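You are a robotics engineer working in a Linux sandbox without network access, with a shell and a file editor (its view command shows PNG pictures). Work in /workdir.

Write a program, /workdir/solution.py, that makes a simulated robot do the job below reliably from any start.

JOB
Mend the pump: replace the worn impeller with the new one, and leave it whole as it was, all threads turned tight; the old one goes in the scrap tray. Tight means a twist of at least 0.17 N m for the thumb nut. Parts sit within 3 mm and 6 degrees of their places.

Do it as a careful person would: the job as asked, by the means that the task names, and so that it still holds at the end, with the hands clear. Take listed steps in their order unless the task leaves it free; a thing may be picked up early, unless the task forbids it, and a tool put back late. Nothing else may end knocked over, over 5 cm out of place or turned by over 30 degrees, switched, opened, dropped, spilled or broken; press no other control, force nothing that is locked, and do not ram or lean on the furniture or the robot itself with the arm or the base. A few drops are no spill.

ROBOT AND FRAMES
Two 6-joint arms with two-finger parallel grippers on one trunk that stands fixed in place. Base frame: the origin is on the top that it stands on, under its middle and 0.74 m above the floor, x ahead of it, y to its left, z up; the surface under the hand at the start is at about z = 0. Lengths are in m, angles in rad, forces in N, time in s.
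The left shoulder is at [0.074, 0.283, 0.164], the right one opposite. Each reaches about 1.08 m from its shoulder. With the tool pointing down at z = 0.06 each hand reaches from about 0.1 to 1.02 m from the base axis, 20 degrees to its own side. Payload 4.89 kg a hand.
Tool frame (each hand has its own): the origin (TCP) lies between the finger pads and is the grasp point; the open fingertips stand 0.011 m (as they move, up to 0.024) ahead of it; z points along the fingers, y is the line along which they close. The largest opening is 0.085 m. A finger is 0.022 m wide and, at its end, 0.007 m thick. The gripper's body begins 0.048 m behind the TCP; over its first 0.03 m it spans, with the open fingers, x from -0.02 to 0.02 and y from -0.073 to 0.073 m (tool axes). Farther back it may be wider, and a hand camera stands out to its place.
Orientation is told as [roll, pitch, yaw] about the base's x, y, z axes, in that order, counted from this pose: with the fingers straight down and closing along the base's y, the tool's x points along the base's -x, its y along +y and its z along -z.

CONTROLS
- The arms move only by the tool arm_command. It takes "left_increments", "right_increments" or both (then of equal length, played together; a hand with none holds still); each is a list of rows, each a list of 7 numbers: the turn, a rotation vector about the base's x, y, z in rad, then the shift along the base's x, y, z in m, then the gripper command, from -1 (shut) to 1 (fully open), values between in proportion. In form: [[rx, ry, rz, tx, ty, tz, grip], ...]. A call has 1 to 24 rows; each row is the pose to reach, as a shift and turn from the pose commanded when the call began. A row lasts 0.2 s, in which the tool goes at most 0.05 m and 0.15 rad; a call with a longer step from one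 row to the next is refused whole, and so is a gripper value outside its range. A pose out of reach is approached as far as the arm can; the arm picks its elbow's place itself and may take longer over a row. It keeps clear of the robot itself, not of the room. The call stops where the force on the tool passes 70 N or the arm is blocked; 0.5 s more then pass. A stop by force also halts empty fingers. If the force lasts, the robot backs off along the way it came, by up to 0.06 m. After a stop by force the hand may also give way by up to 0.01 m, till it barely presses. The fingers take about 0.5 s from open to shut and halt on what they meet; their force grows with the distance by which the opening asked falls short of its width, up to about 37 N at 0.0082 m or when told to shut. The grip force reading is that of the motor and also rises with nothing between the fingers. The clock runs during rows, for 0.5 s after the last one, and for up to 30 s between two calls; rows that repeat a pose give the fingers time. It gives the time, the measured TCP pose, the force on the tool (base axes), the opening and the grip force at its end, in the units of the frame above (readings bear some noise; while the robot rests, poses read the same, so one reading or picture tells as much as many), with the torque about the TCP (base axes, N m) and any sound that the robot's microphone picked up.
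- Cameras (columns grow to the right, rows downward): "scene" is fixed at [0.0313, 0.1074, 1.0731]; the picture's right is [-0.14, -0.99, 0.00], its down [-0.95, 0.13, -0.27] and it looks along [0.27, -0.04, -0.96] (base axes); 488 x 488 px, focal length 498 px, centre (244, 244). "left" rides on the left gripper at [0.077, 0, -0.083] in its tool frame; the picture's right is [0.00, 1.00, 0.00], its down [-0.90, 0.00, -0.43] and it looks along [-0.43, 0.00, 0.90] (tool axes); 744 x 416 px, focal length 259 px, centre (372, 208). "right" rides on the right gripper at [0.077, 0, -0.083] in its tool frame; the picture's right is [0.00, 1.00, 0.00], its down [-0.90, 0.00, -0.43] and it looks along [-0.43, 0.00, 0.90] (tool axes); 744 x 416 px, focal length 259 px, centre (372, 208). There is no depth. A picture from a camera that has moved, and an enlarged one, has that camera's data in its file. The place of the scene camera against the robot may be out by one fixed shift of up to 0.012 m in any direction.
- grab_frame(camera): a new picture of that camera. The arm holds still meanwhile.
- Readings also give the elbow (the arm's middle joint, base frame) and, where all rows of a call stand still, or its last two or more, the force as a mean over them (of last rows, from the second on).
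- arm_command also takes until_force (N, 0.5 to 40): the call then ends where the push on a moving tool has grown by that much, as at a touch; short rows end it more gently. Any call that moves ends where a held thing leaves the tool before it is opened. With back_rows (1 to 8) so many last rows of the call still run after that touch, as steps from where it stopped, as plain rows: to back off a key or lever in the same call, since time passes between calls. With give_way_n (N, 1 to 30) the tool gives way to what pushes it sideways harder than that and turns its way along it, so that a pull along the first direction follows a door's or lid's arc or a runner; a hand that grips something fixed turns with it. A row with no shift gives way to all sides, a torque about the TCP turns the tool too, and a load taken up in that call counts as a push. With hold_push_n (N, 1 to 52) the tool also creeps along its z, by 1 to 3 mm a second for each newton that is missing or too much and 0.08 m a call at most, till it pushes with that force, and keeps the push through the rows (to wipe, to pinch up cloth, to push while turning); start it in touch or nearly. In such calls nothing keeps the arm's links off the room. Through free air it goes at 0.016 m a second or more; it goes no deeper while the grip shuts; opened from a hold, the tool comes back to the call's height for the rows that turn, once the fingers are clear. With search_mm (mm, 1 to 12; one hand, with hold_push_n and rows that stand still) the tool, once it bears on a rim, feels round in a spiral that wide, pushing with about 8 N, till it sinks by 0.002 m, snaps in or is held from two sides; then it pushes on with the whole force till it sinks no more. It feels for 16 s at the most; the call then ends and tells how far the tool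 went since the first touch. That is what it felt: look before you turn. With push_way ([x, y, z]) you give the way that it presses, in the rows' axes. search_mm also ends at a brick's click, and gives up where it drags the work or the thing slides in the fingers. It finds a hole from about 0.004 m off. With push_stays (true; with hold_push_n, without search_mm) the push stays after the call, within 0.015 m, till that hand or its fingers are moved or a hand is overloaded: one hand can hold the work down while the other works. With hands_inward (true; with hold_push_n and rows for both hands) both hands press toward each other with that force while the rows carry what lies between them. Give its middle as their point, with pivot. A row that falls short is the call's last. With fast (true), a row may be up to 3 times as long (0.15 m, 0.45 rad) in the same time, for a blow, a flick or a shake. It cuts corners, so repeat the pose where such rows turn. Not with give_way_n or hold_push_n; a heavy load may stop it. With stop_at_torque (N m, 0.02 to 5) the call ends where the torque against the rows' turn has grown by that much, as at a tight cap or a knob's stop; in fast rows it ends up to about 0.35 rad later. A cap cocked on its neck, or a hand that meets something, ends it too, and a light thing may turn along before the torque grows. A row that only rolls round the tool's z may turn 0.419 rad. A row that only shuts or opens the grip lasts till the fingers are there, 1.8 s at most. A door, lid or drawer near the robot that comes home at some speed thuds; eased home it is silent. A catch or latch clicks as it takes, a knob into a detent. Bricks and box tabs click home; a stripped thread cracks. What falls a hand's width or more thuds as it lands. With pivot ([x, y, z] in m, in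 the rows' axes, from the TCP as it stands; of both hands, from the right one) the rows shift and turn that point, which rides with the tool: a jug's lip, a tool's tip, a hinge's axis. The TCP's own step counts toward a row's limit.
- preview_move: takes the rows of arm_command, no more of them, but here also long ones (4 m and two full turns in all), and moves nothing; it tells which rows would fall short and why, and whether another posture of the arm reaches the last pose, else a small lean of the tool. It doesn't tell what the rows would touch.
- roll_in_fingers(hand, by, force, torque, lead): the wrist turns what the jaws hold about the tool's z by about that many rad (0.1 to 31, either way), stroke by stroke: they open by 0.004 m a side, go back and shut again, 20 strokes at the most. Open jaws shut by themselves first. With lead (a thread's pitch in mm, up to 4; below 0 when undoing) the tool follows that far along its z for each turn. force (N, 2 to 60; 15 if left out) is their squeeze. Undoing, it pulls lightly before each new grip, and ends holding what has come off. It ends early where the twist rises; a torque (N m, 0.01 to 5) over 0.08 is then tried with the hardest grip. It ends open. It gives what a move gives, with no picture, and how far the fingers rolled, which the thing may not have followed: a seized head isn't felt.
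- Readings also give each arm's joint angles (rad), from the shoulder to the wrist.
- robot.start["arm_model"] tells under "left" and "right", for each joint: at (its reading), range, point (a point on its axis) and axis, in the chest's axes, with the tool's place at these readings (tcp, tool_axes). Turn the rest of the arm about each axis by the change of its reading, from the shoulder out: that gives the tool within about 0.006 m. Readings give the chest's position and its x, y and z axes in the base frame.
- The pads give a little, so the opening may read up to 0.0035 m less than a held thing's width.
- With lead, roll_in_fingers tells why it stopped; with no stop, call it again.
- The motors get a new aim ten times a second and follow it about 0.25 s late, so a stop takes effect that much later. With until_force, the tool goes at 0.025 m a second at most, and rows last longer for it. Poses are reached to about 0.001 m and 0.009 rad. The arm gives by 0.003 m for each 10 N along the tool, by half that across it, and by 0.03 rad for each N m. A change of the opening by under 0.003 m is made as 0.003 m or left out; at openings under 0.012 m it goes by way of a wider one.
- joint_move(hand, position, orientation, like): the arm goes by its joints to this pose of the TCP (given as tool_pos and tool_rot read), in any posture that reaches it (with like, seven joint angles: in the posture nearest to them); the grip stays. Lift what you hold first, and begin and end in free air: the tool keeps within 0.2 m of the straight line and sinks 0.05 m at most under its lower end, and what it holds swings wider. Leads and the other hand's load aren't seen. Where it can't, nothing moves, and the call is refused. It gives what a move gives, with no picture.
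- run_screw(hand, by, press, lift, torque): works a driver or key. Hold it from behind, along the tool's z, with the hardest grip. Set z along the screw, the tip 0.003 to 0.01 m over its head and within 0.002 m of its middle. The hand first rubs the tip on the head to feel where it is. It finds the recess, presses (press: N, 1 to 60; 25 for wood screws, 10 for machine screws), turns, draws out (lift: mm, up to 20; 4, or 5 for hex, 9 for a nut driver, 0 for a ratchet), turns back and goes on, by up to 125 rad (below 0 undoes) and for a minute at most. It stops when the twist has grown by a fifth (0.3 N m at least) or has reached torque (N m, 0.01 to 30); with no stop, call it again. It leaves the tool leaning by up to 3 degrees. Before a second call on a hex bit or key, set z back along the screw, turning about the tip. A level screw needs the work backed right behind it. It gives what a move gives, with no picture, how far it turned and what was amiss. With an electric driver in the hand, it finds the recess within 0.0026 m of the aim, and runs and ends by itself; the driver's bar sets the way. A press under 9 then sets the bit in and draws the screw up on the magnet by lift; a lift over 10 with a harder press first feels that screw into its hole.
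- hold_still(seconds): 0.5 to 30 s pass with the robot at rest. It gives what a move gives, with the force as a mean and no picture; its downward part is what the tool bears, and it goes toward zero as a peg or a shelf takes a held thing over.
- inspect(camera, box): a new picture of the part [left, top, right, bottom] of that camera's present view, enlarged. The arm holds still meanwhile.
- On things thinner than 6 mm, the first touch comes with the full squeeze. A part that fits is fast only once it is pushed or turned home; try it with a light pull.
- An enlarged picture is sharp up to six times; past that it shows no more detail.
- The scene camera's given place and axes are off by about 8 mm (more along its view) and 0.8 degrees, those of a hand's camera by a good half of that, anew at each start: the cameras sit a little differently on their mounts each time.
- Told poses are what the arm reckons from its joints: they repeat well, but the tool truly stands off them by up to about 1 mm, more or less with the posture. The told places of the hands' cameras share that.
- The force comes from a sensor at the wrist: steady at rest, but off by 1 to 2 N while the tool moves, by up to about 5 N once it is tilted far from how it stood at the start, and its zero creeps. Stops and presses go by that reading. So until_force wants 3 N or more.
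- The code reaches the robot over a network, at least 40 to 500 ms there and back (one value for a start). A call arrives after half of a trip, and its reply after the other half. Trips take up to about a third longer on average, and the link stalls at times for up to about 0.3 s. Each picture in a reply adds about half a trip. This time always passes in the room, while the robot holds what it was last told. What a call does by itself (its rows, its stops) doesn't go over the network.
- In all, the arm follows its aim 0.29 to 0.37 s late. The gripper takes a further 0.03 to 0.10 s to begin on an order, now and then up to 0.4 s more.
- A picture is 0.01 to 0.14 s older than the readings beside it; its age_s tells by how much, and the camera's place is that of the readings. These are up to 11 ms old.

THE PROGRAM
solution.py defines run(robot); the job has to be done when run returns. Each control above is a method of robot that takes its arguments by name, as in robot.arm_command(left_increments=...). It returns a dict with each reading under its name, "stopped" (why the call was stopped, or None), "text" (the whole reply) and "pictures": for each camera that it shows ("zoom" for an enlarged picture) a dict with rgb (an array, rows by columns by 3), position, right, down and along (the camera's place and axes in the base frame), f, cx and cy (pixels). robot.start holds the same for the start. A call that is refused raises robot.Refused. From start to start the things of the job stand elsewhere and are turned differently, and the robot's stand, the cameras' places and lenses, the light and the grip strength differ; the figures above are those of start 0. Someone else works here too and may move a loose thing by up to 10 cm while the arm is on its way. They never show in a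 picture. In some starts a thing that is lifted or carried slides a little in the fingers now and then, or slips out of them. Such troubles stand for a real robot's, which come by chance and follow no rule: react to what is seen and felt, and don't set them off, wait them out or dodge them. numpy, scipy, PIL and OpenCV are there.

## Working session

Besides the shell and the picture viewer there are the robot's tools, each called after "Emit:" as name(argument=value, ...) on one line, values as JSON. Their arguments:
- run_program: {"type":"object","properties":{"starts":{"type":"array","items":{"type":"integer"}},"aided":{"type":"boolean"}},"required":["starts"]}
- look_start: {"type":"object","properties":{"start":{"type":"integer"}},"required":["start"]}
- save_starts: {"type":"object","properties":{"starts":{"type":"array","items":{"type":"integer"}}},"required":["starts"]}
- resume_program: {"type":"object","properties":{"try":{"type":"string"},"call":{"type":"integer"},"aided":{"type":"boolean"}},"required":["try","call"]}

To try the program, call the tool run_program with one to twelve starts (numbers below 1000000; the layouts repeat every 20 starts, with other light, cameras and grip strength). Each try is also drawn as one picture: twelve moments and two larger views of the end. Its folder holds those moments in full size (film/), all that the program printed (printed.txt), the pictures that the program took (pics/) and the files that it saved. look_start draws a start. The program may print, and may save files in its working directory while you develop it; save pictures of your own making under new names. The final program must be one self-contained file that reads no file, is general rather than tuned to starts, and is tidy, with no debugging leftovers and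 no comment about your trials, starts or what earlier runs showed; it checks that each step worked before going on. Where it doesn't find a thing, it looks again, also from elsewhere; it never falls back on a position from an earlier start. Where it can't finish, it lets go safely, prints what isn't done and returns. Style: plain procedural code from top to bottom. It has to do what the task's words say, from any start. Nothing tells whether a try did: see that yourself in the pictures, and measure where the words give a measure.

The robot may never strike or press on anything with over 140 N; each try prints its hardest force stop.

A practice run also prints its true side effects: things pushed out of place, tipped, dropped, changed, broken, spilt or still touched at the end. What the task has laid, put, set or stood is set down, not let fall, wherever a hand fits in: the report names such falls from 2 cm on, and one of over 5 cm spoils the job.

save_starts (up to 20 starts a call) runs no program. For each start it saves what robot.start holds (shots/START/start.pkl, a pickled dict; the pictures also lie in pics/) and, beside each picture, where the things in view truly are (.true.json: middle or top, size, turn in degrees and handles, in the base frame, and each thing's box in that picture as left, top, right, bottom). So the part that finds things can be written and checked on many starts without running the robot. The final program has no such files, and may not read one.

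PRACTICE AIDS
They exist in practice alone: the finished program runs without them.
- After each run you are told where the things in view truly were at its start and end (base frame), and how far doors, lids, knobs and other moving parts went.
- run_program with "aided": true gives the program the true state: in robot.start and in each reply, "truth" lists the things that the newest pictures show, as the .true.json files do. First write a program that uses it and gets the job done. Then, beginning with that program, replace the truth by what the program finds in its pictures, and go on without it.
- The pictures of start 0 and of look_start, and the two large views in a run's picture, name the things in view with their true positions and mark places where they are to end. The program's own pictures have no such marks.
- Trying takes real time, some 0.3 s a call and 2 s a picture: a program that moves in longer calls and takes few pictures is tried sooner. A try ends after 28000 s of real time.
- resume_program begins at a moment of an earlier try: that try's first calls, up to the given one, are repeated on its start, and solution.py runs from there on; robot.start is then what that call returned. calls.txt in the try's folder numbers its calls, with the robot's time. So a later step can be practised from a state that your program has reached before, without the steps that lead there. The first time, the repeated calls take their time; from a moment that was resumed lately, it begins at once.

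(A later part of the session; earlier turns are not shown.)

View /tmp/m.png

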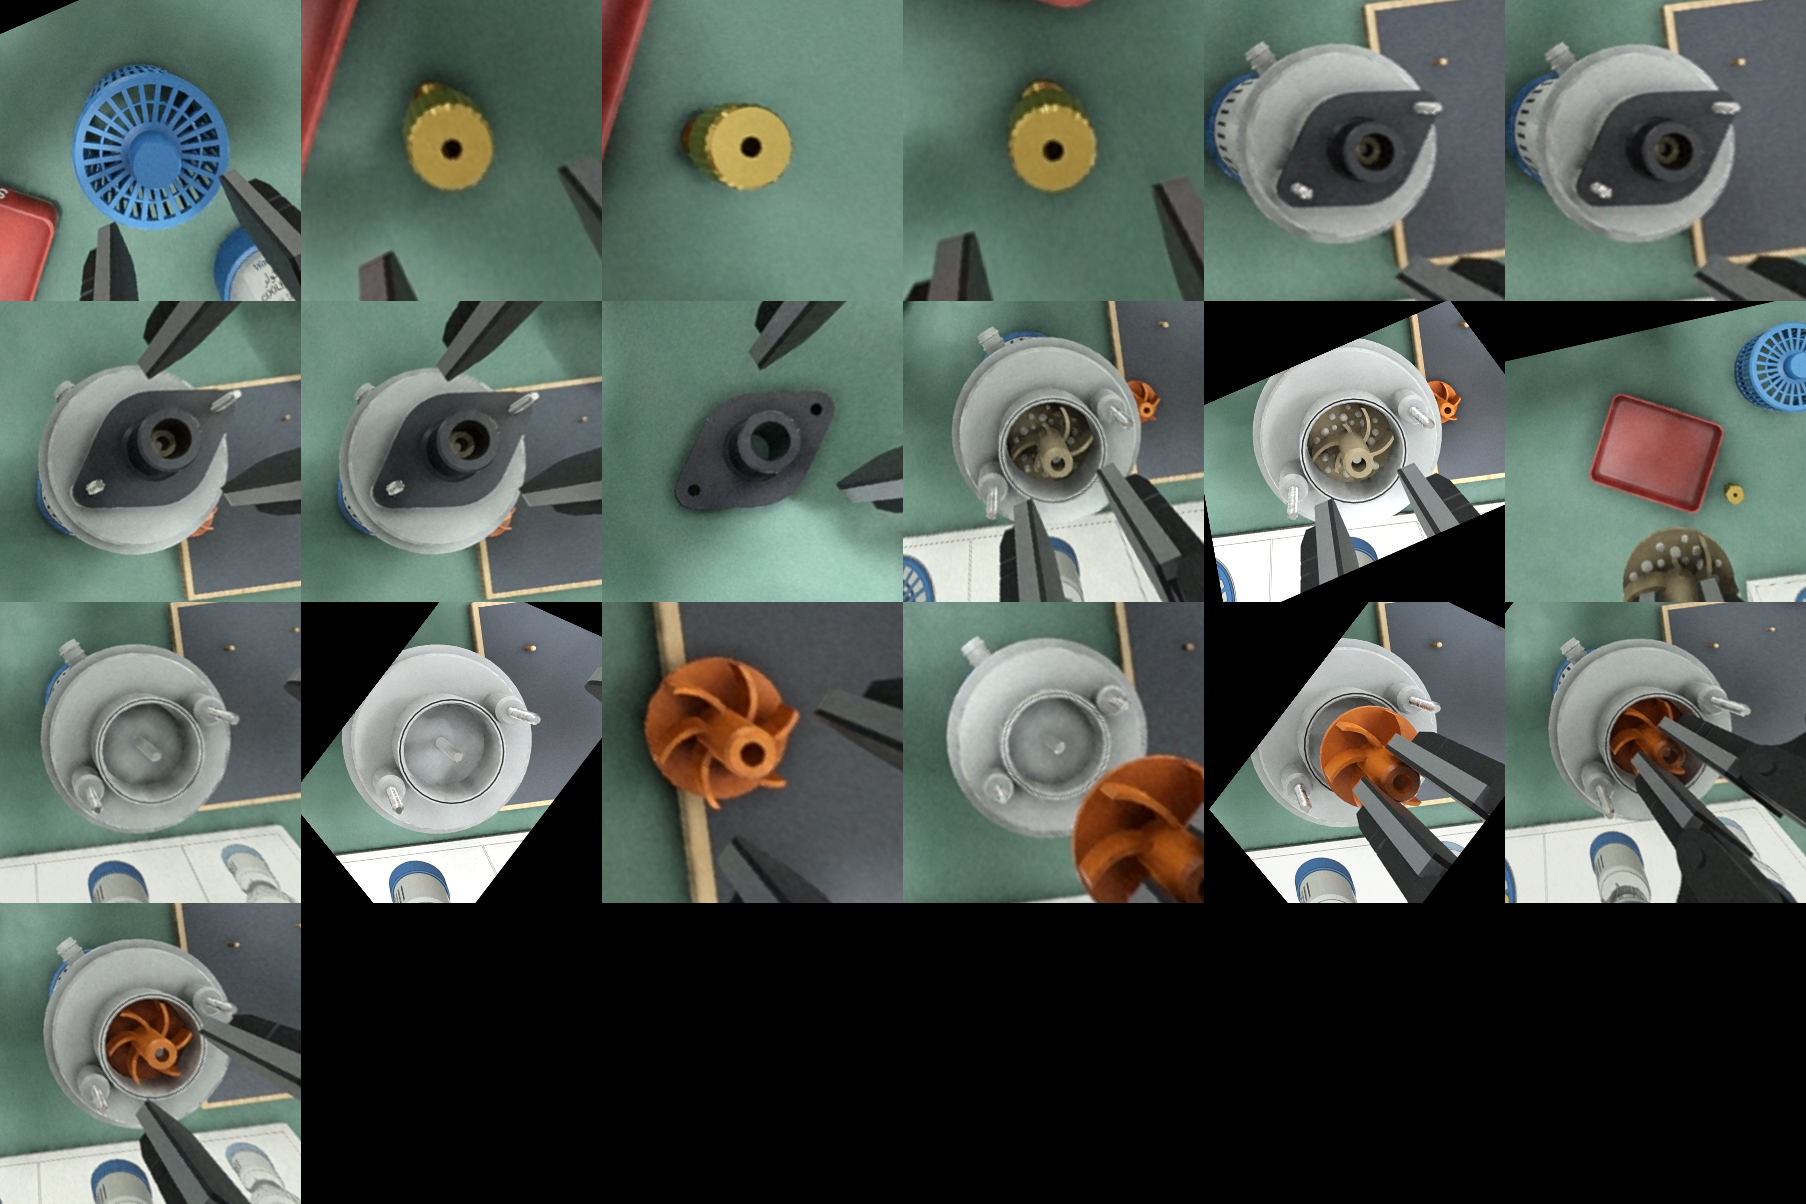

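```bash
cd /workdir/dev; cat ../runs/014_start8/calls.txt | head -30; ls ../runs/014_start8 ../runs/014_start8/pics | head -40; cat ../runs/014_start8/printed.txt | cut -c1-420; grep -rh "fall short\|reach" ../runs/00*/printed.txt | cut -c1-300 | head
```

```text
1 1.1 s arm_command
2 2.5 s arm_command
3 4.4 s arm_command
4 6.5 s arm_command
5 11.9 s arm_command
6 11.9 s grab_frame
7 16.1 s arm_command
8 16.1 s grab_frame
9 20.3 s arm_command
10 20.4 s grab_frame
11 23.1 s arm_command
12 25.9 s arm_command
13 26.0 s grab_frame
14 30.1 s arm_command
15 30.3 s grab_frame
16 34.5 s arm_command
17 34.5 s grab_frame
18 39.9 s arm_command
19 39.9 s grab_frame
20 44.2 s arm_command
21 46.5 s arm_command
22 46.5 s grab_frame
23 49.9 s arm_command
24 50.0 s grab_frame
25 53.3 s arm_command
26 53.4 s grab_frame
27 56.7 s arm_command
28 56.8 s grab_frame
29 58.7 s arm_command
30 59.7 s arm_command
../runs/014_start8:
calls.txt
film
film.png
log.pkl
pics
printed.txt
solution.py

../runs/014_start8/pics:
000_left.json
000_left.png
000_right.json
000_right.png
000_scene.json
000_scene.png
008_left.json
008_left.png
010_left.json
010_left.png
013_left.json
013_left.png
017_right.json
017_right.png
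019_right.json
019_right.png
022_right.json
022_right.png
025_scene.json
025_scene.png
029_right.json
029_right.png
031_right.json
031_right.png
034_right.json
034_right.png
036_right.json
036_right.png
044_left.json
044_left.png
pinch t 69.9 [0.6648, 0.0157, 0.1106] [-0.005, -0.508, -1.127] F [1.8, -0.2, 1.4] T [0.2, 0.06, -0.03] o 0.013 g 55.1  
pull [(-2.6, None), (-4.4, None), (-7.6, None), (-9.5, None), (-13.3, None), (-15.6, None), (-19.1, None), (-20.8, None), (-23.1, None), (-24.1, None), (-26.0, None), (-0.4, 'pop')]
park t 101.3 [0.5002, -0.6001, 0.0832] [0.004, -0.001, -0.676] F [0.6, 0.0, 0.5] T [0.0, 0.09, 0.02] o 0.0299 g 54.7 stopped in row 9 (right hand): the force on the tool changed by as much as was asked; the commanded pose now lies on the row's line, as far along as t 
nut t 141.3 [0.6568, -0.0568, 0.1945] [-0.002, 0.0, 0.354] F [1.8, 0.5, 0.1] T [0.36, 0.26, -0.05] o 0.0227 g 54.3  
pressed t 142.9 [0.6568, -0.0568, 0.1944] [-0.002, -0.003, 0.354] F [-4.7, -2.6, 24.0] T [0.06, 0.26, -0.02] o 0.0227 g 54.4  
break [(-0.24, 24.7), (-0.24, 24.5), (-0.2, 24.5), (-0.18, 24.5), (-0.15, 24.2), (-0.12, 24.6), (-0.1, 24.4), (-0.09, 24.4), (-0.05, 24.9), (-0.02, 24.2), (-0.01, 24.5), (-0.02, 24.1)]
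   TRUE [('roof cool', [0.687, -0.036, 0.083], 25.0, 0), ('thumb nut', [0.657, -0.057, 0.167], 77.0, 0), ('thumb nut', [0.723, -0.026, 0.167], 25.0, 0)]
nut t 164.5 [0.7236, -0.0256, 0.1937] [-0.004, 0.0, 0.365] F [0.3, 0.6, 0.0] T [-0.06, 0.06, -0.01] o 0.0227 g 54.4  
break [(-0.22, -0.2), (-0.14, 0.5), (-0.16, -0.2), (-0.12, -0.2), (-0.08, 0.1), (-0.1, -0.4), (-0.06, 0.0), (-0.04, 0.3), (-0.02, 0.1), (0.01, -0.1), (-0.01, 0.0), (-0.02, -0.1)]
   TRUE [('roof cool', [0.687, -0.036, 0.083], 25.0, 0), ('thumb nut', [0.657, -0.057, 0.167], 77.0, 0), ('thumb nut', [0.723, -0.026, 0.167], 77.0, 0)]
free t 260.8 [0.7232, -0.0258, 0.2054] [0.0, 0.0, -3.122] F [0.2, 0.0, -0.8] T [0.0, 0.03, 0.0] o 0.0227 g 55.0  
   TRUE [('roof cool', [0.688, -0.035, 0.083], 25.0, 0), ('pump cove', [0.69, -0.041, 0.159], 25.0, 0), ('thumb nut', [0.658, -0.057, 0.167], 77.0, 0), ('thumb nut', [0.723, -0.027, 0.211], 125.0, 0)]
on stud t 267.1 [0.7236, -0.026, 0.2064] [-0.002, -0.001, -3.122] F [-1.2, 0.8, -1.4] T [0.07, 0.11, 0.01] o 0.0227 g 54.8 stopped in row 5 (right hand): the force on the tool changed by as much as was asked; the commanded pose now lies on the row's line, as far along as t 
   TRUE [('roof cool', [0.688, -0.035, 0.083], 25.0, 0), ('thumb nut', [0.658, -0.057, 0.167], 77.0, 0), ('thumb nut', [0.723, -0.026, 0.177], 125.0, 0)]
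 t 268.1 [0.7235, -0.026, 0.2066] [-0.002, 0.0, -3.122] F [-0.4, 0.5, -0.4] T [0.02, 0.1, 0.01] o 0.0227 g 54.4  
on0 t 271.7 [0.7239, -0.0263, 0.2052] [-0.003, 0.005, -2.43] F [0.2, -0.3, -0.6] T [0.06, 0.13, 0.0] o 0.0223 g 54.7  
   TRUE [('roof cool', [0.688, -0.035, 0.083], 25.0, 0), ('thumb nut', [0.658, -0.057, 0.167], 77.0, 0), ('thumb nut', [0.723, -0.026, 0.172], 174.0, 0)]
on1 t 283.8 [0.7226, -0.026, 0.2045] [0.002, -0.004, -2.43] F [0.6, 0.4, 0.2] T [0.01, 0.09, 0.02] o 0.0227 g 55.2  
   TRUE [('roof cool', [0.688, -0.035, 0.083], 25.0, 0), ('thumb nut', [0.658, -0.056, 0.167], 77.0, 0), ('thumb nut', [0.723, -0.026, 0.171], -147.0, 0)]
on2 t 295.1 [0.7231, -0.0256, 0.2033] [0.002, 0.002, -2.443] F [3.0, -0.4, -0.1] T [0.07, 0.03, 0.01] o 0.0227 g 54.6  
on3 t 307.4 [0.7237, -0.0263, 0.2033] [0.0, 0.002, -2.436] F [2.9, 0.0, 1.8] T [0.05, 0.08, 0.02] o 0.0223 g 54.4  
on4 t 317.7 [0.7234, -0.0263, 0.202] [0.002, 0.007, -2.443] F [4.2, -0.6, -0.1] T [0.04, 0.14, 0.03] o 0.0227 g 55.0  
on5 t 328.5 [0.7236, -0.0263, 0.2016] [0.0, 0.002, -2.437] F [3.6, -2.8, 1.9] T [0.13, 0.1, 0.02] o 0.0227 g 54.8  
on6 t 340.2 [0.7238, -0.0262, 0.2015] [0.002, 0.0, -2.426] F [5.4, 0.1, 0.6] T [0.08, 0.0, 0.01] o 0.0227 g 54.8  
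on7 t 351.9 [0.7226, -0.0264, 0.2039] [-0.005, 0.004, -2.444] F [0.8, 0.3, 2.9] T [0.0, 0.1, 0.02] o 0.0 g 40.3  
on8 t 362.2 [0.7225, -0.0249, 0.2042] [-0.007, -0.002, -2.445] F [-0.4, 0.5, 2.9] T [0.08, 0.02, 0.05] o 0.0 g 43.9  
on9 t 373.4 [0.7226, -0.025, 0.2039] [-0.003, -0.002, -2.443] F [-0.3, 0.5, 2.8] T [0.1, 0.09, 0.02] o 0.0 g 44.6  
   TRUE [('roof cool', [0.692, -0.035, 0.083], 25.0, 0), ('thumb nut', [0.662, -0.056, 0.167], 77.0, 0), ('thumb nut', [0.727, -0.025, 0.167], 173.0, 0)]
tight [0.17, 0.12, 0.2, 0.27, 0.3, 0.3, 0.24, 0.33, 0.36, 0.4, 0.35, 0.41, 0.4, 0.41, 0.46] 17.4
   TRUE [('roof cool', [0.691, -0.039, 0.083], 18.0, 0), ('thumb nut', [0.659, -0.056, 0.167], 71.0, 0), ('thumb nut', [0.727, -0.033, 0.167], 151.0, 0)]
.
.
.

{'stopped': None, 'text': "right hand would fall short: row 1, 2 (row 1: the arm would meet the robot's body; short by 0.298 m and 0.0 rad; no clear posture reaches the last pose from here)", 'right hand would fall short': "row 1, 2 (row 1: the arm would meet the robot's body; short by 0.298 m and 0
```

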